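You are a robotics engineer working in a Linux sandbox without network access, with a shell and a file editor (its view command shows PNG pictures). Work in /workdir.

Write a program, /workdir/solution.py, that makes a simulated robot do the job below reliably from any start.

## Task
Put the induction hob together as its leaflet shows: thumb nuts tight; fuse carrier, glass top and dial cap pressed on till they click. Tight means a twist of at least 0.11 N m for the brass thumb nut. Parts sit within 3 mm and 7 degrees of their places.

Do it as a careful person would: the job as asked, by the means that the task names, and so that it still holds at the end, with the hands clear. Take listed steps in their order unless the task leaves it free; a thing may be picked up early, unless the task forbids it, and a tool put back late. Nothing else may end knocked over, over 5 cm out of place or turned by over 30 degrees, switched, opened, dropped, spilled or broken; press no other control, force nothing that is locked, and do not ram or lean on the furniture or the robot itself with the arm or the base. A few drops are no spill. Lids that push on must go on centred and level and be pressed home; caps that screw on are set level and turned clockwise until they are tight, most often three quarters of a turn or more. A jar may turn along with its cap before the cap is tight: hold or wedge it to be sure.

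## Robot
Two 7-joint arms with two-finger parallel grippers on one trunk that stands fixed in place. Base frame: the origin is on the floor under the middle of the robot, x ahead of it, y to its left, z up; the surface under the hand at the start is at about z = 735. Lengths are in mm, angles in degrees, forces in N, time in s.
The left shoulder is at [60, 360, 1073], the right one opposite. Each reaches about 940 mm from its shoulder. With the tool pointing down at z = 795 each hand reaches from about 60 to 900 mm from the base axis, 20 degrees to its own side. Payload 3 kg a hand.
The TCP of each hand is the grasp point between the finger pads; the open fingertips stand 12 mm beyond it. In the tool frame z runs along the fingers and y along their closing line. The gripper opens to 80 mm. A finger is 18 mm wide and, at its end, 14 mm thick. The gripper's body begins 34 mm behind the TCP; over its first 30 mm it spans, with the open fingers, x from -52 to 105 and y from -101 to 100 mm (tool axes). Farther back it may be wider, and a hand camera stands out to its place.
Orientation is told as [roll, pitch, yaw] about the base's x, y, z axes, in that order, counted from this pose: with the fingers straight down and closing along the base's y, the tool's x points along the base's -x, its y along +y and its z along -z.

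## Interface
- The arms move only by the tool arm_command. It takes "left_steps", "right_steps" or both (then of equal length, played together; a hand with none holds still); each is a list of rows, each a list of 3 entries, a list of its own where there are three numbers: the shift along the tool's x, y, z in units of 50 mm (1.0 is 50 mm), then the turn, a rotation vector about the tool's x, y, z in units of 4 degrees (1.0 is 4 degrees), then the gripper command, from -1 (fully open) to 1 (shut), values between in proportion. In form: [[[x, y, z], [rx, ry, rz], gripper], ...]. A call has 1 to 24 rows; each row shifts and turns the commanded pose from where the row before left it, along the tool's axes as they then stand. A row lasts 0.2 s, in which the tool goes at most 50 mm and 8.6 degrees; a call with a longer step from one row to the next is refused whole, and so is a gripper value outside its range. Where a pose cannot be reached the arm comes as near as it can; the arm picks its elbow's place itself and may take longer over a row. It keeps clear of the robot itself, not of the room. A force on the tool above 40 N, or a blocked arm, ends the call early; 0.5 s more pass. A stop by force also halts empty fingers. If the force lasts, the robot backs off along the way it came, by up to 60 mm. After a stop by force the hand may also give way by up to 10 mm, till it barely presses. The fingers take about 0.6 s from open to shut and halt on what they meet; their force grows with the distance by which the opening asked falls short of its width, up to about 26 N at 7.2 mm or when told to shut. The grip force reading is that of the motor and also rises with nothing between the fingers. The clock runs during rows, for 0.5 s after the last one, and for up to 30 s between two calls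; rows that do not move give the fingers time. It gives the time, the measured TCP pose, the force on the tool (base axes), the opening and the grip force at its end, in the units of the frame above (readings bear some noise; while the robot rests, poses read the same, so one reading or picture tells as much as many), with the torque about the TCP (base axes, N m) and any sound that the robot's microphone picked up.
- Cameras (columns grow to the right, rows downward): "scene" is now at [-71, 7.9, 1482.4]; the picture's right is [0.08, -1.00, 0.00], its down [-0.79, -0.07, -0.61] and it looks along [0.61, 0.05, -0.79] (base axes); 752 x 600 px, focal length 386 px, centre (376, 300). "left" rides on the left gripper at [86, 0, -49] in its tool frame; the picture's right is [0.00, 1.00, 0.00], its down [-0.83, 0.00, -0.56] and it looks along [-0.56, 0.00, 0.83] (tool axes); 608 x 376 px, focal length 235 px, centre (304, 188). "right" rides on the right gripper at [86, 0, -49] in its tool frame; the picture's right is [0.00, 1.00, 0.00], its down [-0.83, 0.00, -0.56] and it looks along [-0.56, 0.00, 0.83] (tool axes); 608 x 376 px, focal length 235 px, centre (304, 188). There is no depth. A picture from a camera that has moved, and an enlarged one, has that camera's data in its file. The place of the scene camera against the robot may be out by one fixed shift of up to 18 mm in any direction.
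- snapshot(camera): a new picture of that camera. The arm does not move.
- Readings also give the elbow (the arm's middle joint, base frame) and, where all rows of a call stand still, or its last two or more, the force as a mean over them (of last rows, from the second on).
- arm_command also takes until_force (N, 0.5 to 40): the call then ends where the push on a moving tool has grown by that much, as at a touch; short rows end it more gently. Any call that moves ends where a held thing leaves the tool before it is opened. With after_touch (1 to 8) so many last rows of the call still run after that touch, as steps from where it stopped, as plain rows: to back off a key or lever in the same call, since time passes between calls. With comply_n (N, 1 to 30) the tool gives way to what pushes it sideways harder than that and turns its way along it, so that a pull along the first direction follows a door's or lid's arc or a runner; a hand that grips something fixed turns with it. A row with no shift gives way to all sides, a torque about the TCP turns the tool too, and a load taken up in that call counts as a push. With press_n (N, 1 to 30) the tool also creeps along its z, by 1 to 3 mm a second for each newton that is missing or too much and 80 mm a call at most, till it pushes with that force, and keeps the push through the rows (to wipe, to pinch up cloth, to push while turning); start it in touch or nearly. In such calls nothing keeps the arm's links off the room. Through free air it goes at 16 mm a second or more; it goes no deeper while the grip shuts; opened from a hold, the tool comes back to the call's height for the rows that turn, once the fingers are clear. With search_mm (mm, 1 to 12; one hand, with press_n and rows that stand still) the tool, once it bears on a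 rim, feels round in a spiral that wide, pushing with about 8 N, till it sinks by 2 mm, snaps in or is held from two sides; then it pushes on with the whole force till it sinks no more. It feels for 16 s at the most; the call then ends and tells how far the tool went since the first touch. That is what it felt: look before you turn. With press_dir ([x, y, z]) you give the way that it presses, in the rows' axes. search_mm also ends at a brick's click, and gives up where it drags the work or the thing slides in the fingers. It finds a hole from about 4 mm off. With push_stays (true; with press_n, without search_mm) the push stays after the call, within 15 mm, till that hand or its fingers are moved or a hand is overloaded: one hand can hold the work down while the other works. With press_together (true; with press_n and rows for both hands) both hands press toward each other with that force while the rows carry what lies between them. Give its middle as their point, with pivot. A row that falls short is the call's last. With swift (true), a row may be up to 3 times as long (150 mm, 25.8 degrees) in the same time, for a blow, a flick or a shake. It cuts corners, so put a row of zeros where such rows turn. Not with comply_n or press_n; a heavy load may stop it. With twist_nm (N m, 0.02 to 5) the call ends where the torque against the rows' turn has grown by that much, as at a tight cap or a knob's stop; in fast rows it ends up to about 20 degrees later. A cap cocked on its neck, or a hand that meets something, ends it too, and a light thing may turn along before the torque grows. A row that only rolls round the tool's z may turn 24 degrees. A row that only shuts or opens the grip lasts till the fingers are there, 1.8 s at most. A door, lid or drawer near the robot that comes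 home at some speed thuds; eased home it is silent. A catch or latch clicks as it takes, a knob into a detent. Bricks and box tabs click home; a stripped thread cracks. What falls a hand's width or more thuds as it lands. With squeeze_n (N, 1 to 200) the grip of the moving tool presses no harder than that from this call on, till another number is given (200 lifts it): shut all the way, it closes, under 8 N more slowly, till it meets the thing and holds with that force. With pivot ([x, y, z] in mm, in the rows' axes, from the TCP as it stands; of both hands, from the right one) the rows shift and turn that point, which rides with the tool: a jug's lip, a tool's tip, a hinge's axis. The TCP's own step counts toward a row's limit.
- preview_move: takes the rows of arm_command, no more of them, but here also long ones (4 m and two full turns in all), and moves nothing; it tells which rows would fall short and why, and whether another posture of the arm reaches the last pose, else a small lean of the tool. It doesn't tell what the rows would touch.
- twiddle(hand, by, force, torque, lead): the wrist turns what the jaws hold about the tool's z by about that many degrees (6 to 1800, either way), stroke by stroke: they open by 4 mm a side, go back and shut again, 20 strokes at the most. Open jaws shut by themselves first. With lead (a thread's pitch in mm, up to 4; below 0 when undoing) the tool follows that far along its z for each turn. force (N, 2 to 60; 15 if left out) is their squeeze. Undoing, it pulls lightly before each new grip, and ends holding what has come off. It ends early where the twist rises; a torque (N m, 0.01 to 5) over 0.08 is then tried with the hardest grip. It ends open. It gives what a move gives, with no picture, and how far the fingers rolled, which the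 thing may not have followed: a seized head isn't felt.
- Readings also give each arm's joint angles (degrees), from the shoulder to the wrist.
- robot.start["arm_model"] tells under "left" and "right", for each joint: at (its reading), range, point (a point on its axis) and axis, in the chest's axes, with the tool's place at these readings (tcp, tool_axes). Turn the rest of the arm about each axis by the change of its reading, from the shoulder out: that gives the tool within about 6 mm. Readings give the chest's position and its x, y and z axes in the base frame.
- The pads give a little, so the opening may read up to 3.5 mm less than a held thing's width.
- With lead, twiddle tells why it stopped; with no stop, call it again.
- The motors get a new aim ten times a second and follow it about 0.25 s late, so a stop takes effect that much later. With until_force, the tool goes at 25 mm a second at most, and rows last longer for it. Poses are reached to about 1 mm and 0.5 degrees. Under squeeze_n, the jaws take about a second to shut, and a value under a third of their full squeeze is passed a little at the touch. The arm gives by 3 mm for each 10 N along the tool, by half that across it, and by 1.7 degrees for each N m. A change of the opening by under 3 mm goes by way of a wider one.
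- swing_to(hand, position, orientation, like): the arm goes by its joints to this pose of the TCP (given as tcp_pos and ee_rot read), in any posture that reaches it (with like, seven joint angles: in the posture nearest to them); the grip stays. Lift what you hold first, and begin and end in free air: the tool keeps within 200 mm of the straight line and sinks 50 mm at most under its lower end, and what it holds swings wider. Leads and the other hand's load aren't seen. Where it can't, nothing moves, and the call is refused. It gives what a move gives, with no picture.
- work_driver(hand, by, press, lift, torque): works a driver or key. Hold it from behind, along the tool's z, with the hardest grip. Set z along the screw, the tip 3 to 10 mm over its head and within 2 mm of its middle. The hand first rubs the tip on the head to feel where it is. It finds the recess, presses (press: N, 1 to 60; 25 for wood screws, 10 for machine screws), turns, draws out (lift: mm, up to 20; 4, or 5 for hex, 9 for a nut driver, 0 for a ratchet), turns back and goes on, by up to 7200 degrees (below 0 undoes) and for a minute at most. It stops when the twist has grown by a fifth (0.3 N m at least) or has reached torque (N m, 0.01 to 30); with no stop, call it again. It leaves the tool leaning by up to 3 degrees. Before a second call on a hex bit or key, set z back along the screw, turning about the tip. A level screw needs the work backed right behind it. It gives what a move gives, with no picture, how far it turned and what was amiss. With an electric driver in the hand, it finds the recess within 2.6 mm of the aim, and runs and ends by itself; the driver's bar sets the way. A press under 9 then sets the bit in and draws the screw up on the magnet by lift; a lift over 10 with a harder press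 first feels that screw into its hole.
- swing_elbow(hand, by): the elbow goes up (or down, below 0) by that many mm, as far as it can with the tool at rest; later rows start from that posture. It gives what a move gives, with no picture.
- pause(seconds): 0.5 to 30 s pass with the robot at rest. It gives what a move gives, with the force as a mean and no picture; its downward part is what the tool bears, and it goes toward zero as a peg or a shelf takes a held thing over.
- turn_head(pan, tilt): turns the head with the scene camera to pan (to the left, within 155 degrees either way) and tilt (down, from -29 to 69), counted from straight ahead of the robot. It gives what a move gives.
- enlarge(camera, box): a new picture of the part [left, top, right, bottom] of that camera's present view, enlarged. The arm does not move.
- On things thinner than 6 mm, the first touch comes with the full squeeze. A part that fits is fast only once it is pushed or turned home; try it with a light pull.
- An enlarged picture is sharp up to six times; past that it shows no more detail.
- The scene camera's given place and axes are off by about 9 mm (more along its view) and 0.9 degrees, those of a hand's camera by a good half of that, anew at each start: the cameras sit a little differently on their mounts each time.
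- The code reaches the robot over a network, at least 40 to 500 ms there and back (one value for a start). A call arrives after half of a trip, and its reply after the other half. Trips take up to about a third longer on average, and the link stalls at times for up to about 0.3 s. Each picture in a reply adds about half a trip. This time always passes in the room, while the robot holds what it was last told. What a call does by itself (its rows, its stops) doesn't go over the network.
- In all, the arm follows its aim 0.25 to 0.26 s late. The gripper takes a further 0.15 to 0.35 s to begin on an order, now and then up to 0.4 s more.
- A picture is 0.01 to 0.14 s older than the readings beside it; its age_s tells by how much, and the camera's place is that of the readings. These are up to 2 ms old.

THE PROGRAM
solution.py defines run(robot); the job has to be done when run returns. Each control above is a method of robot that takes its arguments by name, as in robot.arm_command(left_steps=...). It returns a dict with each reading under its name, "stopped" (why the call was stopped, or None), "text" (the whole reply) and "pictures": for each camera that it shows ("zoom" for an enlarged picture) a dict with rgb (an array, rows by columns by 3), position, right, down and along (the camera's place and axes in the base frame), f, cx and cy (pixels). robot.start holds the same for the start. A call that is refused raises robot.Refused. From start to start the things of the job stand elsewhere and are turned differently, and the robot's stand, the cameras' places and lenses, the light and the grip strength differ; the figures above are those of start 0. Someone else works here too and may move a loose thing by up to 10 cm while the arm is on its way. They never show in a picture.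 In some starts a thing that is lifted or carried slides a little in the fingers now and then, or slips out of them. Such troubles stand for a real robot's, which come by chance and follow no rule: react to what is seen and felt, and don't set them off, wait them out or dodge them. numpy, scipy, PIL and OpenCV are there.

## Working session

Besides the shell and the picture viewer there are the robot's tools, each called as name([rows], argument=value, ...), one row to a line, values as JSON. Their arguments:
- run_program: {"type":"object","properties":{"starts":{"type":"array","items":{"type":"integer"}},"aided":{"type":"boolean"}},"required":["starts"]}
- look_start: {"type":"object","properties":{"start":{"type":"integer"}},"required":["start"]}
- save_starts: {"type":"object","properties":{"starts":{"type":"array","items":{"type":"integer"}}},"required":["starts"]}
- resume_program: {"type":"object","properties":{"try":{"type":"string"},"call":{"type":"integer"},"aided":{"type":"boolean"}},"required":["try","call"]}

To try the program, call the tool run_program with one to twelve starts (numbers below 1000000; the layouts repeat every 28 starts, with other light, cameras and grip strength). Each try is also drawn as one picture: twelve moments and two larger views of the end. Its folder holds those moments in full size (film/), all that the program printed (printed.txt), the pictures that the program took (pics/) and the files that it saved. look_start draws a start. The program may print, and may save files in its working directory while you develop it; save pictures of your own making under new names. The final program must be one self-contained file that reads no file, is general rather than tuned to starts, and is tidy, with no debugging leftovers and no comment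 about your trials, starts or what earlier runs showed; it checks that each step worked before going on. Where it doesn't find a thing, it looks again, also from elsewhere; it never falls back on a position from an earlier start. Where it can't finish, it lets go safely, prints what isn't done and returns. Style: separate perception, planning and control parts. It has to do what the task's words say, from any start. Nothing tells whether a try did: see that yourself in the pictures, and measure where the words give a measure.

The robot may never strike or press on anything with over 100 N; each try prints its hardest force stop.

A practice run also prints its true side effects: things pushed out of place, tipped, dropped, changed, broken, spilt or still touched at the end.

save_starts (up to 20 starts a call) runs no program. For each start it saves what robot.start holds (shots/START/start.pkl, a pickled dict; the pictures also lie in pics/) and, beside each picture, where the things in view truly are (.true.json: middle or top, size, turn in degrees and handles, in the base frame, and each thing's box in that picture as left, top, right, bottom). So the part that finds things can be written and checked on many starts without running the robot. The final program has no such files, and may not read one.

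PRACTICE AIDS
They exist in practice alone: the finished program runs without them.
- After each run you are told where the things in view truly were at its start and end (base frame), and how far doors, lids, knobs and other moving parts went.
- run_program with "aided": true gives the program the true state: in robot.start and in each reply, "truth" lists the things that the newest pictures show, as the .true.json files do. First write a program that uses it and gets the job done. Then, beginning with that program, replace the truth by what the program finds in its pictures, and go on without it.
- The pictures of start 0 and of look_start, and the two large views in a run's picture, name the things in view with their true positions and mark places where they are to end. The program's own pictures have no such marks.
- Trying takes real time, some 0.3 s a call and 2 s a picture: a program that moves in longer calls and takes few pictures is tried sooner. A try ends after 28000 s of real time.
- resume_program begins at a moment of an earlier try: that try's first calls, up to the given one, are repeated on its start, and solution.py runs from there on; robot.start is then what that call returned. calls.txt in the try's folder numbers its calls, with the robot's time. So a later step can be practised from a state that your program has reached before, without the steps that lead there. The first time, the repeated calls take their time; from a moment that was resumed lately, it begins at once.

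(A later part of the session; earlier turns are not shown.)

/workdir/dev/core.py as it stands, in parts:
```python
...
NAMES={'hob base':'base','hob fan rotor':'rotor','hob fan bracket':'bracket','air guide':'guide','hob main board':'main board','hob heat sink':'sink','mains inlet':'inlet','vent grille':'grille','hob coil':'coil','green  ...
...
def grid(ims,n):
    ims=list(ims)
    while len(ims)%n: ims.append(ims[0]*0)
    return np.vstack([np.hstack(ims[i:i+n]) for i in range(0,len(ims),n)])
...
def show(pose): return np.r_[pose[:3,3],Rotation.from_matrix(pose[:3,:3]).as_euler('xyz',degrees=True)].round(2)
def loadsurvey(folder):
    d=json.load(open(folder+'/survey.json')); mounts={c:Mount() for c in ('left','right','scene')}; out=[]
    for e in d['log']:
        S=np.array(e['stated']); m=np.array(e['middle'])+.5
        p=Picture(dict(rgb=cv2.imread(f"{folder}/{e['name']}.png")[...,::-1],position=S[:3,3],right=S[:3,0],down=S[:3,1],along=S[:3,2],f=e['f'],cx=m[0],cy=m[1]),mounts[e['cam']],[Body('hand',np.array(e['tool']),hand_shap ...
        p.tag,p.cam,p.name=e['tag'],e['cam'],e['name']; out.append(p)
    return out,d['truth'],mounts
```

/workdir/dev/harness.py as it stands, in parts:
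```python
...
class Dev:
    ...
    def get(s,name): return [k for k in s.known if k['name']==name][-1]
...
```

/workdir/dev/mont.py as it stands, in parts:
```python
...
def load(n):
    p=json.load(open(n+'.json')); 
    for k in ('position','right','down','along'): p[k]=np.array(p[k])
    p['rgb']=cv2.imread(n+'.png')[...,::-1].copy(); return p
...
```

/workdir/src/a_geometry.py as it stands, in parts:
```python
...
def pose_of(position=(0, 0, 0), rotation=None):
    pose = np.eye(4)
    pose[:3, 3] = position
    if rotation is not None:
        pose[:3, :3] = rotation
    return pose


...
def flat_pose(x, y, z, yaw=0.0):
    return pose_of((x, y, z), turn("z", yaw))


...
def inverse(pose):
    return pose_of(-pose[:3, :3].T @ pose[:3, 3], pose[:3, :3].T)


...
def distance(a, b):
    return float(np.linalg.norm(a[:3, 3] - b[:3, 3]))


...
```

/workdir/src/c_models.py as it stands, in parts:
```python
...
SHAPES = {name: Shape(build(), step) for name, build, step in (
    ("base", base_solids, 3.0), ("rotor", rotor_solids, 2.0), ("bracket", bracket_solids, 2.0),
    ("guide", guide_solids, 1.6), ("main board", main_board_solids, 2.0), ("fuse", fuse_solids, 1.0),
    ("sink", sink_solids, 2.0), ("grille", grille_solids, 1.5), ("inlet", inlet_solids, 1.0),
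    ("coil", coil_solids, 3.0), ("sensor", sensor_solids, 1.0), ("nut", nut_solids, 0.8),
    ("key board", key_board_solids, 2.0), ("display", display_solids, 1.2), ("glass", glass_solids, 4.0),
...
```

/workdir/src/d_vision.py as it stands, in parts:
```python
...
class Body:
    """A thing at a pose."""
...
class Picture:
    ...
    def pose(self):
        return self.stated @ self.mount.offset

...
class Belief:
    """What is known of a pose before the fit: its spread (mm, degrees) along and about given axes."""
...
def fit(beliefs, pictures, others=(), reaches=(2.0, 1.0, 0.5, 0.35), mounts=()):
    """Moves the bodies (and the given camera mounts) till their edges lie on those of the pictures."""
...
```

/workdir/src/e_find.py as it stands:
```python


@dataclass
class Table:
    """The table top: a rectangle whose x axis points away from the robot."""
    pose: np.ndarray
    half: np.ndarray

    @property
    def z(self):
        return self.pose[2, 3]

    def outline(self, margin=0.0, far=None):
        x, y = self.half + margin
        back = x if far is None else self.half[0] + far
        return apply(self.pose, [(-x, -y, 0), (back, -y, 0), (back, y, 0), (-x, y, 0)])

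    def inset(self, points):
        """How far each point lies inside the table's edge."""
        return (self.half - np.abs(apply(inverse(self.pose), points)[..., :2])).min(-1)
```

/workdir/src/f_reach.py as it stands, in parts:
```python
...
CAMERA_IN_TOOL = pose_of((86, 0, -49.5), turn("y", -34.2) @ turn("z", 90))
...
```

run_program(starts=[0,1,2,3,4,5,6,7,8,9,10,11], aided=true)

```text
start 0: the program ran to its end; ended at 79 s after 72 calls; force stops 0; side effects: none; picture: runs/017_start0/film.png
truly, at the start (base frame, mm): hob base middle [689.0, 343.0, 761.0], turned -135.0 degrees; hob fan rotor middle [759.0, -249.0, 743.0], turned 5.0 degrees; hob fan bracket middle [587.0, 443.0, 741.0], turned -133.0 degrees; air guide middle [765.0, 15.0, 748.0], turned -132.0 degrees; hob main board middle [635.0, -121.0, 746.0], turned -132.0 degrees; hob heat sink middle [634.0, 1.0, 753.0], turned -136.0 degrees; mains inlet middle [238.0, 104.0, 745.0], turned 27.0 degrees; vent grille middle [800.0, -57.0, 747.0], turned -177.0 degrees; hob coil middle [845.0, 197.0, 744.0], turned -134.0 degrees; green key board middle [670.0, -190.0, 752.0], turned -45.0 degrees; display module middle [724.0, 55.0, 744.0], turned 133.0 degrees; red fuse carrier middle [837.0, -155.0, 744.0], turned 79.0 degrees; brass thumb nut middle [430.0, 322.0, 741.0], turned -18.0 degrees; brass thumb nut middle [455.0, 365.0, 741.0], turned 101.0 degrees; hob glass top middle [458.0, 93.0, 778.0], turned -138.0 degrees; hob dial cap middle [322.0, 223.0, 743.0], turned -46.0 degrees
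truly, at the end (base frame, mm): hob base middle [689.0, 343.0, 761.0], turned -135.0 degrees; hob fan bracket middle [587.0, 443.0, 741.0], turned -133.0 degrees; air guide middle [765.0, 15.0, 748.0], turned -132.0 degrees; hob main board middle [635.0, -121.0, 746.0], turned -132.0 degrees; hob heat sink middle [634.0, 1.0, 753.0], turned -136.0 degrees; mains inlet middle [238.0, 104.0, 745.0], turned 27.0 degrees; vent grille middle [800.0, -57.0, 747.0], turned -177.0 degrees; hob coil middle [845.0, 197.0, 744.0], turned -134.0 degrees; heat sensor middle [376.0, -16.0, 743.0], turned 147.0 degrees; green key board middle [670.0, -190.0, 752.0], turned -45.0 degrees; display module middle [724.0, 55.0, 744.0], turned 133.0 degrees; red fuse carrier middle [837.0, -155.0, 744.0], turned 79.0 degrees; brass thumb nut middle [496.0, 242.0, 741.0], turned -133.0 degrees; brass thumb nut middle [430.0, 322.0, 741.0], turned -18.0 degrees; brass thumb nut middle [455.0, 365.0, 741.0], turned 101.0 degrees; hob glass top middle [459.0, 95.0, 778.0], turned -138.0 degrees
cost 0.5 lift -8.1 missing ['hob parts rack', 'glass rest', 'hob leaflet'] nuts 3

start 1: the program crashed; ended at 63 s after 58 calls; force stops 0; side effects: none; picture: runs/017_start1/film.png
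truly, at the start (base frame, mm): hob base middle [830.0, 5.0, 761.0], turned -180.0 degrees; hob fan rotor middle [674.0, -265.0, 743.0], turned -172.0 degrees; hob fan bracket middle [875.0, 166.0, 741.0], turned -179.0 degrees; air guide middle [598.0, -485.0, 748.0], turned -139.0 degrees; hob main board middle [450.0, -275.0, 746.0], turned -180.0 degrees; hob heat sink middle [336.0, -242.0, 749.0], turned 95.0 degrees; mains inlet middle [358.0, 146.0, 745.0], turned 168.0 degrees; vent grille middle [527.0, -466.0, 747.0], turned 166.0 degrees; hob coil middle [838.0, -218.0, 744.0], turned -180.0 degrees; heat sensor middle [630.0, -364.0, 743.0], turned 156.0 degrees; green key board middle [438.0, -350.0, 752.0], turned -91.0 degrees; display module middle [508.0, -188.0, 748.0], turned 180.0 degrees; red fuse carrier middle [372.0, -170.0, 744.0], turned 123.0 degrees; brass thumb nut middle [691.0, -134.0, 741.0], turned 122.0 degrees; brass thumb nut middle [633.0, 140.0, 741.0], turned -76.0 degrees; brass thumb nut middle [547.0, 154.0, 741.0], turned 157.0 degrees
truly, at the end (base frame, mm): hob base middle [830.0, 5.0, 761.0], turned -180.0 degrees; hob fan rotor middle [674.0, -265.0, 743.0], turned -172.0 degrees; hob fan bracket middle [875.0, 166.0, 741.0], turned -179.0 degrees; air guide middle [598.0, -485.0, 748.0], turned -139.0 degrees; hob main board middle [450.0, -275.0, 746.0], turned -180.0 degrees; hob heat sink middle [336.0, -242.0, 749.0], turned 95.0 degrees; mains inlet middle [358.0, 146.0, 745.0], turned 168.0 degrees; vent grille middle [527.0, -466.0, 747.0], turned 166.0 degrees; hob coil middle [838.0, -218.0, 744.0], turned -180.0 degrees; heat sensor middle [630.0, -364.0, 743.0], turned 156.0 degrees; green key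 board middle [438.0, -350.0, 752.0], turned -91.0 degrees; display module middle [508.0, -188.0, 748.0], turned 180.0 degrees; red fuse carrier middle [372.0, -170.0, 744.0], turned 123.0 degrees; brass thumb nut middle [691.0, -134.0, 741.0], turned 122.0 degrees; brass thumb nut middle [633.0, 140.0, 741.0], turned -76.0 degrees; brass thumb nut middle [547.0, 154.0, 741.0], turned 157.0 degrees
Traceback (most recent call last):
  File "solution.py", line 1148, in run
    g=D.get('hob glass top'); G=flat_pose(*g['centre'][:2],763.5,g['yaw'])
  File "solution.py", line 1099, in get
    def get(s,name): return [k for k in s.known if k['name']==name][-1]
                            ~~~~~~~~~~~~~~~~~~~~~~~~~~~~~~~~~~~~~~~^^^^
IndexError: list index out of range

start 2: the program ran to its end; ended at 77 s after 68 calls; force stops 0; side effects: none; picture: runs/017_start2/film.png
truly, at the start (base frame, mm): hob base middle [834.0, -304.0, 761.0], turned -180.0 degrees; hob fan rotor middle [666.0, -530.0, 743.0], turned 175.0 degrees; hob fan bracket middle [789.0, -122.0, 741.0], turned 12.0 degrees; air guide middle [631.0, -636.0, 748.0], turned 14.0 degrees; hob main board middle [459.0, -580.0, 746.0], turned 173.0 degrees; hob heat sink middle [430.0, -774.0, 749.0], turned 178.0 degrees; mains inlet middle [548.0, -140.0, 745.0], turned -100.0 degrees; vent grille middle [619.0, -725.0, 747.0], turned 140.0 degrees; hob coil middle [833.0, -518.0, 744.0], turned -178.0 degrees; heat sensor middle [368.0, -485.0, 743.0], turned -114.0 degrees; green key board middle [465.0, -662.0, 752.0], turned -91.0 degrees; display module middle [339.0, -594.0, 744.0], turned 19.0 degrees; red fuse carrier middle [421.0, -146.0, 744.0], turned 63.0 degrees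; brass thumb nut middle [486.0, -114.0, 741.0], turned -128.0 degrees; brass thumb nut middle [610.0, -154.0, 741.0], turned 44.0 degrees; hob glass top middle [502.0, -320.0, 778.0], turned -180.0 degrees
truly, at the end (base frame, mm): hob base middle [834.0, -304.0, 761.0], turned -180.0 degrees; hob fan rotor middle [666.0, -530.0, 743.0], turned 175.0 degrees; hob fan bracket middle [789.0, -122.0, 741.0], turned 12.0 degrees; air guide middle [631.0, -636.0, 748.0], turned 14.0 degrees; hob main board middle [459.0, -580.0, 746.0], turned 173.0 degrees; hob heat sink middle [430.0, -774.0, 749.0], turned 178.0 degrees; mains inlet middle [548.0, -140.0, 745.0], turned -100.0 degrees; vent grille middle [619.0, -725.0, 747.0], turned 140.0 degrees; hob coil middle [833.0, -518.0, 744.0], turned -178.0 degrees; heat sensor middle [368.0, -485.0, 743.0], turned -114.0 degrees; green key board middle [465.0, -662.0, 752.0], turned -91.0 degrees; display module middle [339.0, -594.0, 744.0], turned 19.0 degrees; red fuse carrier middle [421.0, -146.0, 744.0], turned 63.0 degrees; brass thumb nut middle [645.0, -232.0, 741.0], turned 80.0 degrees; brass thumb nut middle [486.0, -114.0, 741.0], turned -128.0 degrees; brass thumb nut middle [610.0, -154.0, 741.0], turned 44.0 degrees
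cost 2.1 lift -6.8 missing ['hob dial cap', 'hob parts rack', 'glass rest', 'hob leaflet'] nuts 3

start 3: the program ran to its end; ended at 85 s after 93 calls; force stops 0; side effects: none; picture: runs/017_start3/film.png
truly, at the start (base frame, mm): hob base middle [823.0, 0.0, 761.0], turned 178.0 degrees; hob fan rotor middle [659.0, -238.0, 743.0], turned -176.0 degrees; hob fan bracket middle [841.0, 156.0, 741.0], turned 177.0 degrees; air guide middle [575.0, -386.0, 748.0], turned -6.0 degrees; hob main board middle [450.0, -277.0, 746.0], turned -179.0 degrees; hob heat sink middle [605.0, -180.0, 756.0], turned 124.0 degrees; mains inlet middle [450.0, 155.0, 745.0], turned 93.0 degrees; vent grille middle [594.0, -337.0, 747.0], turned 97.0 degrees; hob coil middle [838.0, -218.0, 744.0], turned -180.0 degrees; heat sensor middle [337.0, -228.0, 743.0], turned -89.0 degrees; green key board middle [416.0, -436.0, 752.0], turned -59.0 degrees; display module middle [338.0, -302.0, 744.0], turned 32.0 degrees; red fuse carrier middle [397.0, 164.0, 744.0], turned -18.0 degrees; brass thumb nut middle [659.0, 141.0, 741.0], turned 82.0 degrees; brass thumb nut middle [328.0, 92.0, 741.0], turned 152.0 degrees; hob glass top middle [502.0, -20.0, 778.0], turned -180.0 degrees
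truly, at the end (base frame, mm): hob base middle [823.0, 1.0, 761.0], turned 177.0 degrees; hob fan rotor middle [739.0, -295.0, 744.0], turned -139.0 degrees; hob fan bracket middle [841.0, 156.0, 741.0], turned 177.0 degrees; air guide middle [575.0, -386.0, 748.0], turned -6.0 degrees; hob main board middle [450.0, -284.0, 746.0], turned 178.0 degrees; hob heat sink middle [748.0, -121.0, 756.0], turned 177.0 degrees; mains inlet middle [450.0, 155.0, 745.0], turned 93.0 degrees; vent grille middle [594.0, -337.0, 747.0], turned 97.0 degrees; hob coil middle [838.0, -218.0, 744.0], turned -180.0 degrees; heat sensor middle [337.0, -228.0, 743.0], turned -89.0 degrees; green key board middle [416.0, -436.0, 752.0], turned -59.0 degrees; display module middle [338.0, -302.0, 744.0], turned 32.0 degrees; red fuse carrier middle [397.0, 164.0, 744.0], turned -18.0 degrees; brass thumb nut middle [659.0, 141.0, 741.0], turned 82.0 degrees; brass thumb nut middle [328.0, 92.0, 741.0], turned 152.0 degrees; hob glass top middle [502.0, -20.0, 778.0], turned -180.0 degrees
missing ['hob dial cap', 'hob parts rack', 'glass rest', 'hob leaflet'] nuts 2

start 4: the program ran to its end; ended at 80 s after 79 calls; force stops 0; side effects: none; picture: runs/017_start4/film.png
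truly, at the start (base frame, mm): hob base middle [724.0, 306.0, 761.0], turned -134.0 degrees; hob fan rotor middle [767.0, 42.0, 743.0], turned -135.0 degrees; hob fan bracket middle [633.0, 431.0, 741.0], turned -136.0 degrees; air guide middle [786.0, -49.0, 748.0], turned -136.0 degrees; hob main board middle [652.0, -172.0, 746.0], turned -129.0 degrees; hob heat sink middle [677.0, -16.0, 753.0], turned -135.0 degrees; mains inlet middle [312.0, 97.0, 745.0], turned -116.0 degrees; vent grille middle [815.0, -156.0, 747.0], turned -158.0 degrees; hob coil middle [888.0, 155.0, 744.0], turned -135.0 degrees; heat sensor middle [594.0, -99.0, 744.0], turned -135.0 degrees; green key board middle [714.0, -231.0, 752.0], turned 141.0 degrees; display module middle [873.0, -288.0, 744.0], turned -43.0 degrees; red fuse carrier middle [556.0, -221.0, 744.0], turned 148.0 degrees; brass thumb nut middle [562.0, 193.0, 741.0], turned -93.0 degrees; brass thumb nut middle [484.0, 268.0, 741.0], turned 76.0 degrees; hob glass top middle [493.0, 33.0, 778.0], turned -137.0 degrees
truly, at the end (base frame, mm): hob base middle [724.0, 306.0, 761.0], turned -134.0 degrees; hob fan rotor middle [767.0, 42.0, 743.0], turned -135.0 degrees; hob fan bracket middle [633.0, 431.0, 741.0], turned -136.0 degrees; air guide middle [786.0, -49.0, 748.0], turned -136.0 degrees; hob main board middle [652.0, -172.0, 746.0], turned -129.0 degrees; hob heat sink middle [677.0, -16.0, 753.0], turned -135.0 degrees; mains inlet middle [312.0, 97.0, 745.0], turned -116.0 degrees; vent grille middle [815.0, -156.0, 747.0], turned -158.0 degrees; hob coil middle [888.0, 155.0, 744.0], turned -135.0 degrees; heat sensor middle [594.0, -99.0, 744.0], turned -135.0 degrees; green key board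 middle [714.0, -231.0, 752.0], turned 141.0 degrees; display module middle [873.0, -288.0, 744.0], turned -43.0 degrees; red fuse carrier middle [556.0, -221.0, 744.0], turned 148.0 degrees; brass thumb nut middle [562.0, 193.0, 741.0], turned -93.0 degrees; brass thumb nut middle [484.0, 268.0, 741.0], turned 76.0 degrees; brass thumb nut middle [436.0, -91.0, 741.0], turned -111.0 degrees
cost 0.4 lift -6.7 missing ['hob parts rack', 'glass rest', 'hob leaflet'] nuts 3

start 5: the program ran to its end; ended at 95 s after 71 calls; force stops 0; side effects: none; picture: runs/017_start5/film.png
truly, at the start (base frame, mm): hob base middle [742.0, 314.0, 761.0], turned -135.0 degrees; hob fan rotor middle [773.0, 33.0, 743.0], turned -122.0 degrees; hob fan bracket middle [651.0, 429.0, 741.0], turned -136.0 degrees; air guide middle [917.0, -190.0, 748.0], turned -55.0 degrees; hob main board middle [651.0, -155.0, 746.0], turned -133.0 degrees; hob heat sink middle [744.0, -339.0, 749.0], turned 1.0 degrees; mains inlet middle [331.0, 116.0, 745.0], turned -30.0 degrees; vent grille middle [861.0, -114.0, 747.0], turned 58.0 degrees; hob coil middle [888.0, 155.0, 744.0], turned -135.0 degrees; heat sensor middle [594.0, -99.0, 744.0], turned -135.0 degrees; green key board middle [746.0, -199.0, 752.0], turned -44.0 degrees; display module middle [747.0, -84.0, 744.0], turned 84.0 degrees; red fuse carrier middle [798.0, -246.0, 744.0], turned -14.0 degrees; brass thumb nut middle [489.0, 252.0, 741.0], turned -159.0 degrees; brass thumb nut middle [378.0, -29.0, 741.0], turned 77.0 degrees; hob glass top middle [511.0, 58.0, 778.0], turned -135.0 degrees
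truly, at the end (base frame, mm): hob base middle [742.0, 314.0, 761.0], turned -135.0 degrees; hob fan rotor middle [773.0, 33.0, 743.0], turned -122.0 degrees; hob fan bracket middle [651.0, 429.0, 741.0], turned -136.0 degrees; air guide middle [917.0, -190.0, 748.0], turned -55.0 degrees; hob main board middle [651.0, -155.0, 746.0], turned -133.0 degrees; hob heat sink middle [744.0, -339.0, 749.0], turned 1.0 degrees; mains inlet middle [331.0, 116.0, 745.0], turned -30.0 degrees; vent grille middle [861.0, -114.0, 747.0], turned 58.0 degrees; hob coil middle [888.0, 155.0, 744.0], turned -135.0 degrees; heat sensor middle [594.0, -99.0, 744.0], turned -135.0 degrees; green key board middle [746.0, -199.0, 752.0], turned -44.0 degrees; display module middle [747.0, -84.0, 744.0], turned 84.0 degrees; brass thumb nut middle [489.0, 252.0, 741.0], turned -159.0 degrees; brass thumb nut middle [378.0, -29.0, 741.0], turned 77.0 degrees; brass thumb nut middle [536.0, 223.0, 741.0], turned -35.0 degrees; hob glass top middle [512.0, 57.0, 778.0], turned -135.0 degrees
cost 0.5 lift -6.9 missing ['hob dial cap', 'hob parts rack', 'glass rest', 'hob leaflet'] nuts 3

start 6: the program ran to its end; ended at 75 s after 69 calls; force stops 0; side effects: none; picture: runs/017_start6/film.png
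truly, at the start (base frame, mm): hob base middle [689.0, 343.0, 761.0], turned -135.0 degrees; hob fan rotor middle [725.0, 82.0, 743.0], turned -136.0 degrees; hob fan bracket middle [589.0, 457.0, 741.0], turned -140.0 degrees; air guide middle [865.0, -129.0, 748.0], turned -127.0 degrees; hob main board middle [666.0, -82.0, 746.0], turned 44.0 degrees; hob heat sink middle [691.0, -273.0, 749.0], turned 123.0 degrees; mains inlet middle [307.0, 184.0, 745.0], turned -80.0 degrees; vent grille middle [768.0, -18.0, 747.0], turned -146.0 degrees; hob coil middle [859.0, 195.0, 744.0], turned -131.0 degrees; heat sensor middle [481.0, -113.0, 743.0], turned 81.0 degrees; green key board middle [754.0, -225.0, 752.0], turned -139.0 degrees; display module middle [818.0, -96.0, 744.0], turned -92.0 degrees; red fuse carrier middle [622.0, -203.0, 744.0], turned 165.0 degrees; brass thumb nut middle [421.0, 281.0, 741.0], turned -15.0 degrees; brass thumb nut middle [266.0, 94.0, 741.0], turned -35.0 degrees; hob glass top middle [459.0, 93.0, 778.0], turned -134.0 degrees
truly, at the end (base frame, mm): hob base middle [689.0, 343.0, 761.0], turned -135.0 degrees; hob fan rotor middle [725.0, 82.0, 743.0], turned -136.0 degrees; hob fan bracket middle [589.0, 457.0, 741.0], turned -140.0 degrees; air guide middle [865.0, -129.0, 748.0], turned -127.0 degrees; hob main board middle [666.0, -82.0, 746.0], turned 44.0 degrees; hob heat sink middle [691.0, -273.0, 749.0], turned 123.0 degrees; mains inlet middle [307.0, 184.0, 745.0], turned -80.0 degrees; vent grille middle [768.0, -18.0, 747.0], turned -146.0 degrees; hob coil middle [859.0, 195.0, 744.0], turned -131.0 degrees; heat sensor middle [481.0, -113.0, 743.0], turned 81.0 degrees; green key board middle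 [754.0, -225.0, 752.0], turned -139.0 degrees; display module middle [818.0, -96.0, 744.0], turned -92.0 degrees; red fuse carrier middle [622.0, -203.0, 744.0], turned 165.0 degrees; brass thumb nut middle [620.0, 133.0, 741.0], turned -122.0 degrees; brass thumb nut middle [421.0, 281.0, 741.0], turned -15.0 degrees; brass thumb nut middle [266.0, 94.0, 741.0], turned -35.0 degrees
cost 0.5 lift -7.3 missing ['hob dial cap', 'hob parts rack', 'glass rest', 'hob leaflet'] nuts 3

start 7: the program ran to its end; ended at 90 s after 72 calls; force stops 0; side effects: none; picture: runs/017_start7/film.png
truly, at the start (base frame, mm): hob base middle [684.0, 351.0, 761.0], turned -130.0 degrees; hob fan rotor middle [733.0, 89.0, 743.0], turned -144.0 degrees; hob fan bracket middle [599.0, 511.0, 741.0], turned -138.0 degrees; air guide middle [756.0, 4.0, 748.0], turned -134.0 degrees; hob main board middle [619.0, -124.0, 746.0], turned -135.0 degrees; hob heat sink middle [844.0, -155.0, 749.0], turned -103.0 degrees; mains inlet middle [362.0, 227.0, 745.0], turned -49.0 degrees; vent grille middle [781.0, -79.0, 747.0], turned -43.0 degrees; hob coil middle [859.0, 202.0, 744.0], turned -134.0 degrees; heat sensor middle [684.0, -283.0, 743.0], turned 34.0 degrees; green key board middle [737.0, -239.0, 752.0], turned -149.0 degrees; display module middle [523.0, -182.0, 744.0], turned 152.0 degrees; red fuse carrier middle [479.0, -119.0, 744.0], turned 94.0 degrees; brass thumb nut middle [439.0, 317.0, 741.0], turned 63.0 degrees; brass thumb nut middle [482.0, 267.0, 741.0], turned 39.0 degrees; brass thumb nut middle [260.0, 162.0, 741.0], turned 10.0 degrees
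truly, at the end (base frame, mm): hob base middle [684.0, 351.0, 761.0], turned -130.0 degrees; hob fan rotor middle [733.0, 89.0, 743.0], turned -144.0 degrees; hob fan bracket middle [599.0, 511.0, 741.0], turned -138.0 degrees; air guide middle [756.0, 4.0, 748.0], turned -134.0 degrees; hob main board middle [619.0, -124.0, 746.0], turned -135.0 degrees; hob heat sink middle [844.0, -155.0, 749.0], turned -103.0 degrees; mains inlet middle [362.0, 227.0, 745.0], turned -49.0 degrees; vent grille middle [781.0, -79.0, 747.0], turned -43.0 degrees; hob coil middle [859.0, 202.0, 744.0], turned -134.0 degrees; heat sensor middle [684.0, -283.0, 743.0], turned 34.0 degrees; green key board middle [737.0, -239.0, 752.0], turned -149.0 degrees; display module middle [523.0, -182.0, 744.0], turned 152.0 degrees; red fuse carrier middle [479.0, -119.0, 744.0], turned 94.0 degrees; brass thumb nut middle [439.0, 317.0, 741.0], turned 63.0 degrees; brass thumb nut middle [482.0, 267.0, 741.0], turned 39.0 degrees; brass thumb nut middle [260.0, 162.0, 741.0], turned 10.0 degrees
cost 0.5 lift -7.5 missing ['hob dial cap', 'hob parts rack', 'glass rest', 'hob leaflet'] nuts 3

start 8: the program ran to its end; ended at 82 s after 75 calls; force stops 0; side effects: none; picture: runs/017_start8/film.png
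truly, at the start (base frame, mm): hob base middle [771.0, 421.0, 761.0], turned -133.0 degrees; hob fan rotor middle [798.0, 144.0, 743.0], turned -129.0 degrees; hob fan bracket middle [635.0, 499.0, 741.0], turned -132.0 degrees; air guide middle [845.0, 48.0, 748.0], turned 153.0 degrees; hob main board middle [733.0, -55.0, 746.0], turned -127.0 degrees; hob heat sink middle [712.0, 90.0, 753.0], turned -135.0 degrees; mains inlet middle [364.0, 215.0, 745.0], turned -7.0 degrees; vent grille middle [864.0, -52.0, 747.0], turned -74.0 degrees; hob coil middle [928.0, 263.0, 744.0], turned -134.0 degrees; green key board middle [810.0, -180.0, 752.0], turned 178.0 degrees; display module middle [668.0, 46.0, 748.0], turned -135.0 degrees; red fuse carrier middle [583.0, -63.0, 744.0], turned 134.0 degrees; brass thumb nut middle [366.0, 118.0, 741.0], turned 167.0 degrees; brass thumb nut middle [535.0, 416.0, 741.0], turned 166.0 degrees; hob glass top middle [540.0, 149.0, 778.0], turned -136.0 degrees; hob dial cap middle [469.0, 332.0, 743.0], turned -13.0 degrees
truly, at the end (base frame, mm): hob base middle [771.0, 421.0, 761.0], turned -133.0 degrees; hob fan rotor middle [798.0, 144.0, 743.0], turned -129.0 degrees; hob fan bracket middle [635.0, 499.0, 741.0], turned -132.0 degrees; air guide middle [845.0, 48.0, 748.0], turned 153.0 degrees; hob main board middle [733.0, -55.0, 746.0], turned -127.0 degrees; hob heat sink middle [712.0, 90.0, 753.0], turned -135.0 degrees; mains inlet middle [364.0, 215.0, 745.0], turned -7.0 degrees; hob coil middle [928.0, 263.0, 744.0], turned -134.0 degrees; heat sensor middle [501.0, -13.0, 743.0], turned -179.0 degrees; green key board middle [810.0, -180.0, 752.0], turned 178.0 degrees; display module middle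 [668.0, 46.0, 748.0], turned -135.0 degrees; red fuse carrier middle [583.0, -63.0, 744.0], turned 134.0 degrees; brass thumb nut middle [366.0, 118.0, 741.0], turned 167.0 degrees; brass thumb nut middle [535.0, 416.0, 741.0], turned 166.0 degrees; brass thumb nut middle [593.0, 316.0, 741.0], turned 5.0 degrees; hob glass top middle [539.0, 150.0, 778.0], turned -135.0 degrees
cost 0.3 lift -6.6 missing ['hob parts rack', 'glass rest', 'hob leaflet'] nuts 3

start 9: the program crashed; ended at 85 s after 70 calls; force stops 0; side effects: none; picture: runs/017_start9/film.png
truly, at the start (base frame, mm): hob base middle [812.0, -44.0, 761.0], turned -180.0 degrees; hob fan rotor middle [661.0, -264.0, 743.0], turned 174.0 degrees; hob fan bracket middle [777.0, 109.0, 741.0], turned 179.0 degrees; air guide middle [617.0, -349.0, 748.0], turned -20.0 degrees; hob main board middle [417.0, -335.0, 746.0], turned -178.0 degrees; hob heat sink middle [514.0, -251.0, 753.0], turned 174.0 degrees; mains inlet middle [280.0, -270.0, 745.0], turned 108.0 degrees; vent grille middle [552.0, -540.0, 747.0], turned -83.0 degrees; hob coil middle [846.0, -264.0, 744.0], turned 176.0 degrees; heat sensor middle [498.0, -480.0, 743.0], turned -39.0 degrees; green key board middle [372.0, -490.0, 752.0], turned -154.0 degrees; red fuse carrier middle [573.0, -470.0, 744.0], turned 171.0 degrees; brass thumb nut middle [887.0, 131.0, 741.0], turned 100.0 degrees; brass thumb nut middle [640.0, 111.0, 741.0], turned 131.0 degrees; hob glass top middle [452.0, -70.0, 778.0], turned -180.0 degrees; hob dial cap middle [578.0, 104.0, 743.0], turned 3.0 degrees
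truly, at the end (base frame, mm): hob base middle [812.0, -44.0, 761.0], turned -180.0 degrees; hob fan rotor middle [661.0, -264.0, 743.0], turned 174.0 degrees; hob fan bracket middle [777.0, 109.0, 741.0], turned 179.0 degrees; air guide middle [617.0, -349.0, 748.0], turned -20.0 degrees; hob main board middle [417.0, -335.0, 746.0], turned -178.0 degrees; hob heat sink middle [514.0, -251.0, 753.0], turned 174.0 degrees; mains inlet middle [280.0, -270.0, 745.0], turned 108.0 degrees; vent grille middle [552.0, -540.0, 747.0], turned -83.0 degrees; hob coil middle [846.0, -264.0, 744.0], turned 176.0 degrees; heat sensor middle [498.0, -480.0, 743.0], turned -39.0 degrees; green key board middle [372.0, -490.0, 752.0], turned -154.0 degrees; display module middle [312.0, -137.0, 744.0], turned -13.0 degrees; red fuse carrier middle [573.0, -470.0, 744.0], turned 171.0 degrees; brass thumb nut middle [887.0, 131.0, 741.0], turned 100.0 degrees; brass thumb nut middle [323.0, 44.0, 741.0], turned 179.0 degrees; brass thumb nut middle [640.0, 111.0, 741.0], turned 131.0 degrees
Traceback (most recent call last):
  File "solution.py", line 1157, in run
    P.carry(raised(G,12)); P.carry(raised(G,-2),3); P.release()
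    ~~~~~~~^^^^^^^^^^^^^^
  File "solution.py", line 1074, in carry
    raise Trouble("the glass left the hands")
<run_path>.Trouble: the glass left the hands

start 10: the program ran to its end; ended at 87 s after 74 calls; force stops 0; side effects: none; picture: runs/017_start10/film.png
truly, at the start (base frame, mm): hob base middle [725.0, 449.0, 761.0], turned -135.0 degrees; hob fan rotor middle [770.0, 168.0, 743.0], turned -132.0 degrees; hob fan bracket middle [591.0, 539.0, 741.0], turned -133.0 degrees; air guide middle [812.0, 34.0, 748.0], turned 54.0 degrees; hob main board middle [654.0, -18.0, 746.0], turned -135.0 degrees; hob heat sink middle [728.0, 80.0, 749.0], turned -154.0 degrees; vent grille middle [879.0, -22.0, 747.0], turned 117.0 degrees; hob coil middle [906.0, 304.0, 744.0], turned -138.0 degrees; heat sensor middle [723.0, -112.0, 743.0], turned -158.0 degrees; green key board middle [801.0, -78.0, 752.0], turned -143.0 degrees; display module middle [633.0, 81.0, 748.0], turned -135.0 degrees; red fuse carrier middle [547.0, -29.0, 744.0], turned -144.0 degrees; brass thumb nut middle [276.0, 224.0, 741.0], turned -125.0 degrees; brass thumb nut middle [325.0, 254.0, 741.0], turned -44.0 degrees; brass thumb nut middle [478.0, 454.0, 741.0], turned 38.0 degrees; hob glass top middle [500.0, 186.0, 778.0], turned -136.0 degrees
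truly, at the end (base frame, mm): hob base middle [725.0, 449.0, 761.0], turned -135.0 degrees; hob fan rotor middle [770.0, 168.0, 743.0], turned -132.0 degrees; hob fan bracket middle [591.0, 539.0, 741.0], turned -133.0 degrees; air guide middle [812.0, 34.0, 748.0], turned 54.0 degrees; hob main board middle [654.0, -18.0, 746.0], turned -135.0 degrees; hob heat sink middle [728.0, 80.0, 749.0], turned -154.0 degrees; mains inlet middle [393.0, 106.0, 745.0], turned 160.0 degrees; hob coil middle [906.0, 304.0, 744.0], turned -138.0 degrees; green key board middle [801.0, -78.0, 752.0], turned -143.0 degrees; display module middle [633.0, 81.0, 748.0], turned -135.0 degrees; red fuse carrier middle [547.0, -29.0, 744.0], turned -144.0 degrees; brass thumb nut middle [276.0, 224.0, 741.0], turned -125.0 degrees; brass thumb nut middle [325.0, 254.0, 741.0], turned -44.0 degrees; brass thumb nut middle [478.0, 454.0, 741.0], turned 38.0 degrees; hob glass top middle [500.0, 188.0, 778.0], turned -135.0 degrees; hob dial cap middle [372.0, 291.0, 743.0], turned -75.0 degrees
cost 0.3 lift -7.3 missing ['hob dial cap', 'hob parts rack', 'glass rest', 'hob leaflet'] nuts 3

start 11: the program crashed; ended at 52 s after 55 calls; force stops 0; side effects: none; picture: runs/017_start11/film.png
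truly, at the start (base frame, mm): hob base middle [742.0, 313.0, 761.0], turned -136.0 degrees; hob fan rotor middle [802.0, 56.0, 743.0], turned -106.0 degrees; hob fan bracket middle [655.0, 465.0, 741.0], turned 31.0 degrees; air guide middle [801.0, -91.0, 748.0], turned -124.0 degrees; hob main board middle [668.0, -186.0, 746.0], turned -142.0 degrees; hob heat sink middle [877.0, -114.0, 749.0], turned -54.0 degrees; mains inlet middle [308.0, 117.0, 745.0], turned -132.0 degrees; vent grille middle [838.0, -184.0, 747.0], turned 25.0 degrees; hob coil middle [920.0, 186.0, 744.0], turned -136.0 degrees; heat sensor middle [526.0, -204.0, 743.0], turned -165.0 degrees; green key board middle [786.0, -272.0, 752.0], turned -108.0 degrees; display module middle [684.0, -299.0, 744.0], turned 118.0 degrees; red fuse carrier middle [546.0, -153.0, 744.0], turned -151.0 degrees; brass thumb nut middle [584.0, 398.0, 741.0], turned 86.0 degrees; brass thumb nut middle [554.0, 328.0, 741.0], turned 170.0 degrees; brass thumb nut middle [465.0, 236.0, 741.0], turned -51.0 degrees
truly, at the end (base frame, mm): hob base middle [742.0, 313.0, 761.0], turned -136.0 degrees; hob fan rotor middle [802.0, 56.0, 743.0], turned -106.0 degrees; hob fan bracket middle [655.0, 465.0, 741.0], turned 31.0 degrees; air guide middle [801.0, -91.0, 748.0], turned -124.0 degrees; hob main board middle [668.0, -186.0, 746.0], turned -142.0 degrees; hob heat sink middle [877.0, -114.0, 749.0], turned -54.0 degrees; mains inlet middle [308.0, 117.0, 745.0], turned -132.0 degrees; vent grille middle [838.0, -184.0, 747.0], turned 25.0 degrees; hob coil middle [920.0, 186.0, 744.0], turned -136.0 degrees; heat sensor middle [526.0, -204.0, 743.0], turned -165.0 degrees; green key board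 middle [786.0, -272.0, 752.0], turned -108.0 degrees; display module middle [684.0, -299.0, 744.0], turned 118.0 degrees; red fuse carrier middle [546.0, -153.0, 744.0], turned -151.0 degrees; brass thumb nut middle [584.0, 398.0, 741.0], turned 86.0 degrees; brass thumb nut middle [554.0, 328.0, 741.0], turned 170.0 degrees; brass thumb nut middle [465.0, 236.0, 741.0], turned -51.0 degrees
Traceback (most recent call last):
  File "solution.py", line 1148, in run
    g=D.get('hob glass top'); G=flat_pose(*g['centre'][:2],763.5,g['yaw'])
  File "solution.py", line 1099, in get
    def get(s,name): return [k for k in s.known if k['name']==name][-1]
                            ~~~~~~~~~~~~~~~~~~~~~~~~~~~~~~~~~~~~~~~^^^^
IndexError: list index out of range
```

```bash
cd /workdir
cd dev; python3 -c "
from core import *
P,T,M=loadsurvey('../runs/017_start3'); a=[p.rgb[...,::-1] for p in P if p.tag[0]=='whole']
P,T,M=loadsurvey('../runs/017_start9'); a+=[p.rgb[:376,:608,::-1] for p in P if p.tag[0]=='under']
cv2.imwrite('../tmp/a.png',grid(a,3))
"; cat ../runs/017_start9/calls.txt | tail -14 | tr '\n' ';'
```

```text
57 67.2 s arm_command;58 69.9 s arm_command;59 71.2 s arm_command;60 72.5 s arm_command;61 74.0 s arm_command;62 76.7 s arm_command;63 78.4 s arm_command;64 80.7 s arm_command;65 81.0 s snapshot;66 81.4 s enlarge;67 81.9 s snapshot;68 82.3 s enlarge;69 82.7 s enlarge;70 84.7 s arm_command;
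```

View /workdir/tmp/a.png

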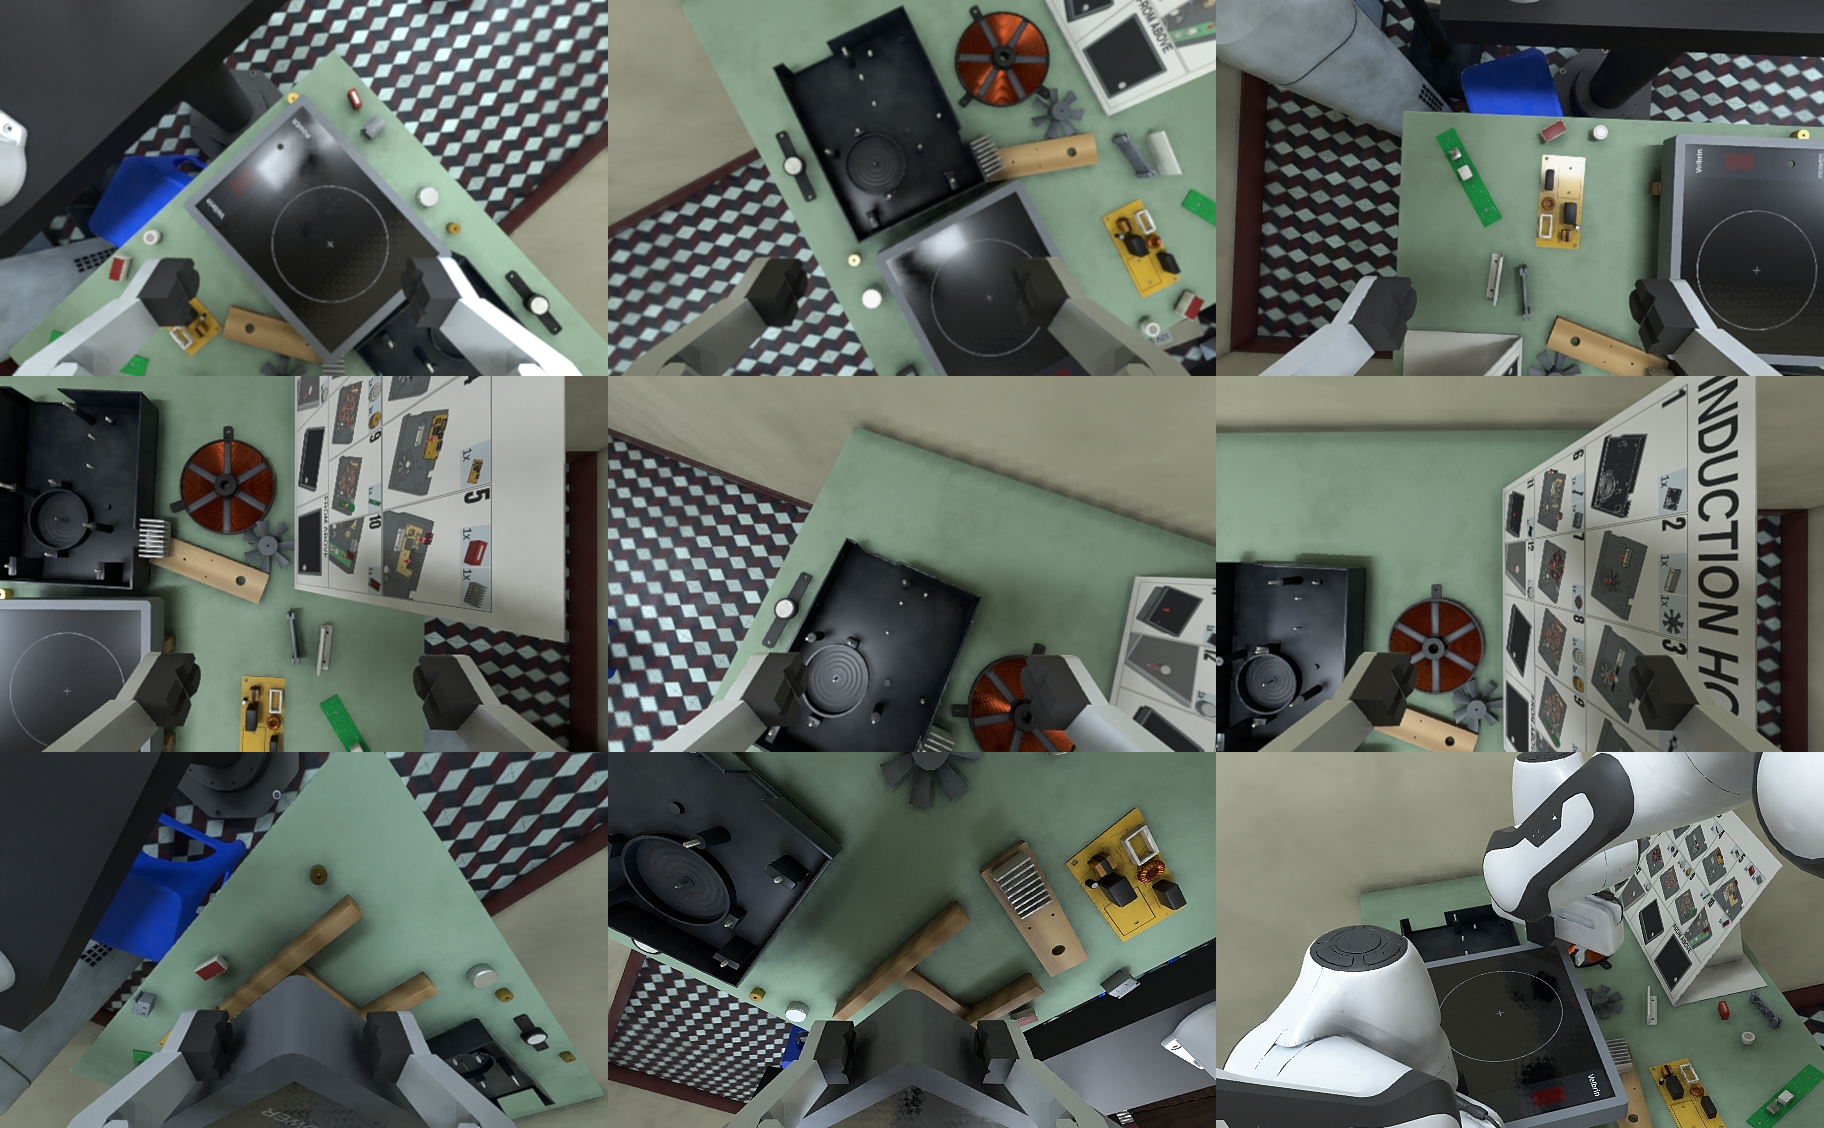

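```bash
cd /workdir/runs/017_start9; ls film pics | tr '\n' ' ' | cut -c1-500; python3 -c "
import cv2,numpy as np
im=cv2.imread('film.png'); print(im.shape); cv2.imwrite('/workdir/tmp/a.png',im[400:])"; grep -h "rack\|rest" ../014_start0/*/*.json | head -3
```

```text
film: 00_0s.png 01_7s.png 02_13s.png 03_19s.png 04_29s.png 05_40s.png 06_49s.png 07_61s.png 08_66s.png 09_71s.png 10_82s.png 11_85s.png  pics: 000_left.json 000_left.png 000_right.json 000_right.png 000_scene.json 000_scene.png 004_scene.json 004_scene.png 005_zoom.json 005_zoom.png 010_right.json 010_right.png 011_zoom.json 011_zoom.png 012_zoom.json 012_zoom.png 013_zoom.json 013_zoom.png 014_zoom.json 014_zoom.png 018_right.json 018_right.png 019_zoom.json 019_zoom.png 020_zoom.json 020_zoom.
(1000, 1280, 3)
```

View /workdir/tmp/a.png

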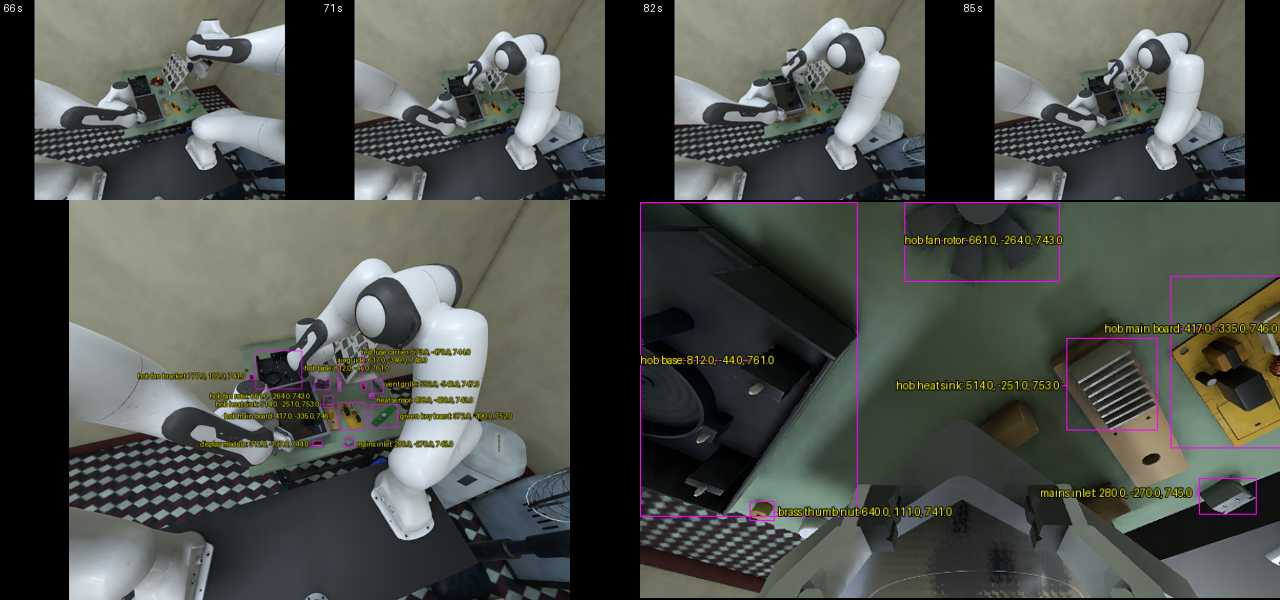

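```bash
cd /workdir/dev; cat > sv.py <<'EOF'
from core import *
TZ=735.4
def bodies_from(T):
    out=[]
    for t in T:
        k=NAMES.get(t['name'])
        if k is None or t['tilt']>1: continue
        P=flat_pose(*t['centre'][:2],0,t['yaw']); c=SHAPES[k].centre; z=t['foot_top_z'][0]
        z=TZ if z<736 else z+0.4
        b=Body(k,P@pose_of((-c[0],-c[1],z)))
        if not any(o.kind==k and distance(o.pose,b.pose)<20 for o in out) and z<800: out.append(b)
    return out
if __name__=='__main__':
  for s in (0,4,5,8,9):
    P,T,M=loadsurvey(f'../runs/017_start{s}'); B=bodies_from(T)
    for cam in ('left','right'):
        Q=[p for p in P if p.cam==cam and p.tag[0] in('whole','under')]
        rel=np.array([show(inverse(p.screens[0].pose@CAMERA_IN_TOOL)@p.stated) for p in Q])
        print(s,cam,len(Q),rel.mean(0),rel.std(0),np.std([p.stated[:3,3]-(p.screens[0].pose@CAMERA_IN_TOOL)[:3,3] for p in Q],0))
    t=time.time(); W=[p for p in P if p.tag[0]=='whole']; big=[b for b in B if b.kind in('base','glass','main board','key board','coil','bracket','rotor')]
    r=fit({b:Belief((2,2,.5,.03,.03,1)) for b in big},W,B,(8,4,2,1),[M['left'],M['right']]); print([round(v.borne,2) for v in r.values()],round(time.time()-t,1),show(M['left'].offset),show(M['right'].offset))
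    pickle.dump({k:m.offset for k,m in M.items()},open(f'../tmp/mount{s}.pkl','wb'))
EOF
python3 sv.py; python3 - <<'EOF'
import json,glob
seen=set()
for f in glob.glob('/workdir/runs/01[2-7]*/survey.json'):
    for t in json.load(open(f))['truth']:
        if t['name'] not in seen: seen.add(t['name']); print(t['name'],t['size'],t['foot_top_z'],end='; ')
EOF
```

```text
0 left 6 [-0.02 -0.51  0.09 -0.03 -0.01 -0.01] [0.15 0.65 0.3  0.03 0.02 0.04] [0.44 0.2  0.22]
0 right 2 [-0.05 -0.06 -0.32 -0.02 -0.01 -0.01] [0.07 0.63 0.15 0.05 0.03 0.06] [0.14 0.16 0.01]
[np.float64(0.78), np.float64(0.58), np.float64(0.88), np.float64(0.83), np.float64(0.84), np.float64(0.89), np.float64(0.92)] 3.7 [-2.14 -1.78  6.35  0.19  0.07  0.23] [ 2.9  -0.65  0.42 -0.49  0.44 -0.3 ]
4 left 5 [ 0.57 -0.2   0.09 -0.09  0.01 -0.  ] [0.72 0.31 0.17 0.06 0.03 0.03] [0.43 0.28 0.19]
4 right 3 [-0.15 -0.15 -0.54 -0.09 -0.03 -0.  ] [0.27 0.4  0.07 0.07 0.01 0.02] [0.23 0.28 0.11]
[np.float64(0.82), np.float64(0.62), np.float64(0.87), np.float64(0.85), np.float64(0.86), np.float64(0.89), np.float64(0.92)] 4.5 [ 1.91 -4.27 -1.77  0.72 -0.32  0.09] [ 3.4   4.01  6.35 -0.31 -0.34  0.24]
5 left 5 [-0.39 -0.49  0.07 -0.06  0.01  0.12] [0.4  0.49 0.3  0.05 0.05 0.21] [0.29 0.32 0.19]
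5 right 3 [-0.08 -0.21 -0.32 -0.04 -0.02 -0.01] [0.17 0.33 0.28 0.06 0.04 0.  ] [0.27 0.18 0.29]
[np.float64(0.7), np.float64(0.52), np.float64(0.89), np.float64(0.7), np.float64(0.69), np.float64(0.73), np.float64(0.85)] 2.8 [-3.45  0.74  4.05 -0.17 -0.15  0.48] [-1.56 -3.14 -2.9   0.04  0.38 -0.06]
8 left 6 [-0.6  -0.34 -0.18 -0.06 -0.02  0.04] [0.57 0.31 0.32 0.05 0.04 0.02] [0.31 0.19 0.28]
8 right 2 [ 0.42 -0.35 -0.14 -0.11 -0.09  0.01] [0.79 0.15 0.6  0.   0.05 0.03] [0.12 0.35 0.62]
[np.float64(0.76), np.float64(0.56), np.float64(0.81), np.float64(0.78), np.float64(0.84), np.float64(0.9), np.float64(0.89)] 3.1 [-4.08 -0.85 -4.56 -0.35  0.42  0.23] [-2.25  0.96  4.86  0.32  0.03 -0.5 ]
9 left 1 [-0.55 -2.24  0.24 -0.05  0.08 -0.03] [0. 0. 0. 0. 0. 0.] [0. 0. 0.]
9 right 7 [ 0.06 -0.17 -0.26 -0.02 -0.04 -0.14] [0.26 0.28 0.22 0.05 0.06 0.03] [0.24 0.2  0.25]
[np.float64(0.82), np.float64(0.64), np.float64(0.87), np.float64(0.88), np.float64(0.85), np.float64(0.94), np.float64(0.96)] 4.7 [0. 0. 0. 0. 0. 0.] [-1.6  -1.43  0.96 -0.61  0.04  0.24]
hob base [292.0, 216.0, 52.0] [735.0, 787.0]; hob fan rotor [84.0, 86.0, 16.0] [735.0, 751.0]; hob fan bracket [126.0, 34.0, 12.0] [735.0, 747.0]; air guide [72.0, 18.0, 27.0] [735.0, 762.0]; hob main board [150.0, 70.0, 23.0] [735.0, 758.0]; hob heat sink [56.0, 34.0, 27.0] [739.0, 767.0]; mains inlet [33.0, 23.0, 20.0] [735.0, 755.0]; vent grille [12.0, 80.0, 24.0] [735.0, 759.0]; hob coil [196.0, 176.0, 17.0] [735.0, 752.0]; green key board [34.0, 170.0, 35.0] [735.0, 770.0]; display module [20.0, 38.0, 18.0] [735.0, 752.0]; red fuse carrier [30.0, 12.0, 19.0] [735.0, 754.0]; brass thumb nut [18.0, 18.0, 12.0] [735.0, 747.0]; hob glass top [312.0, 236.0, 31.0] [763.0, 794.0]; hob dial cap [32.0, 32.0, 16.0] [735.0, 751.0];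 glass rest [180.0, 244.0, 28.0] [735.0, 763.0]; heat sensor [22.0, 22.0, 17.0] [735.0, 752.0]; hob leaflet [420.0, 193.0, 265.0] [735.0, 1000.0]; 
```

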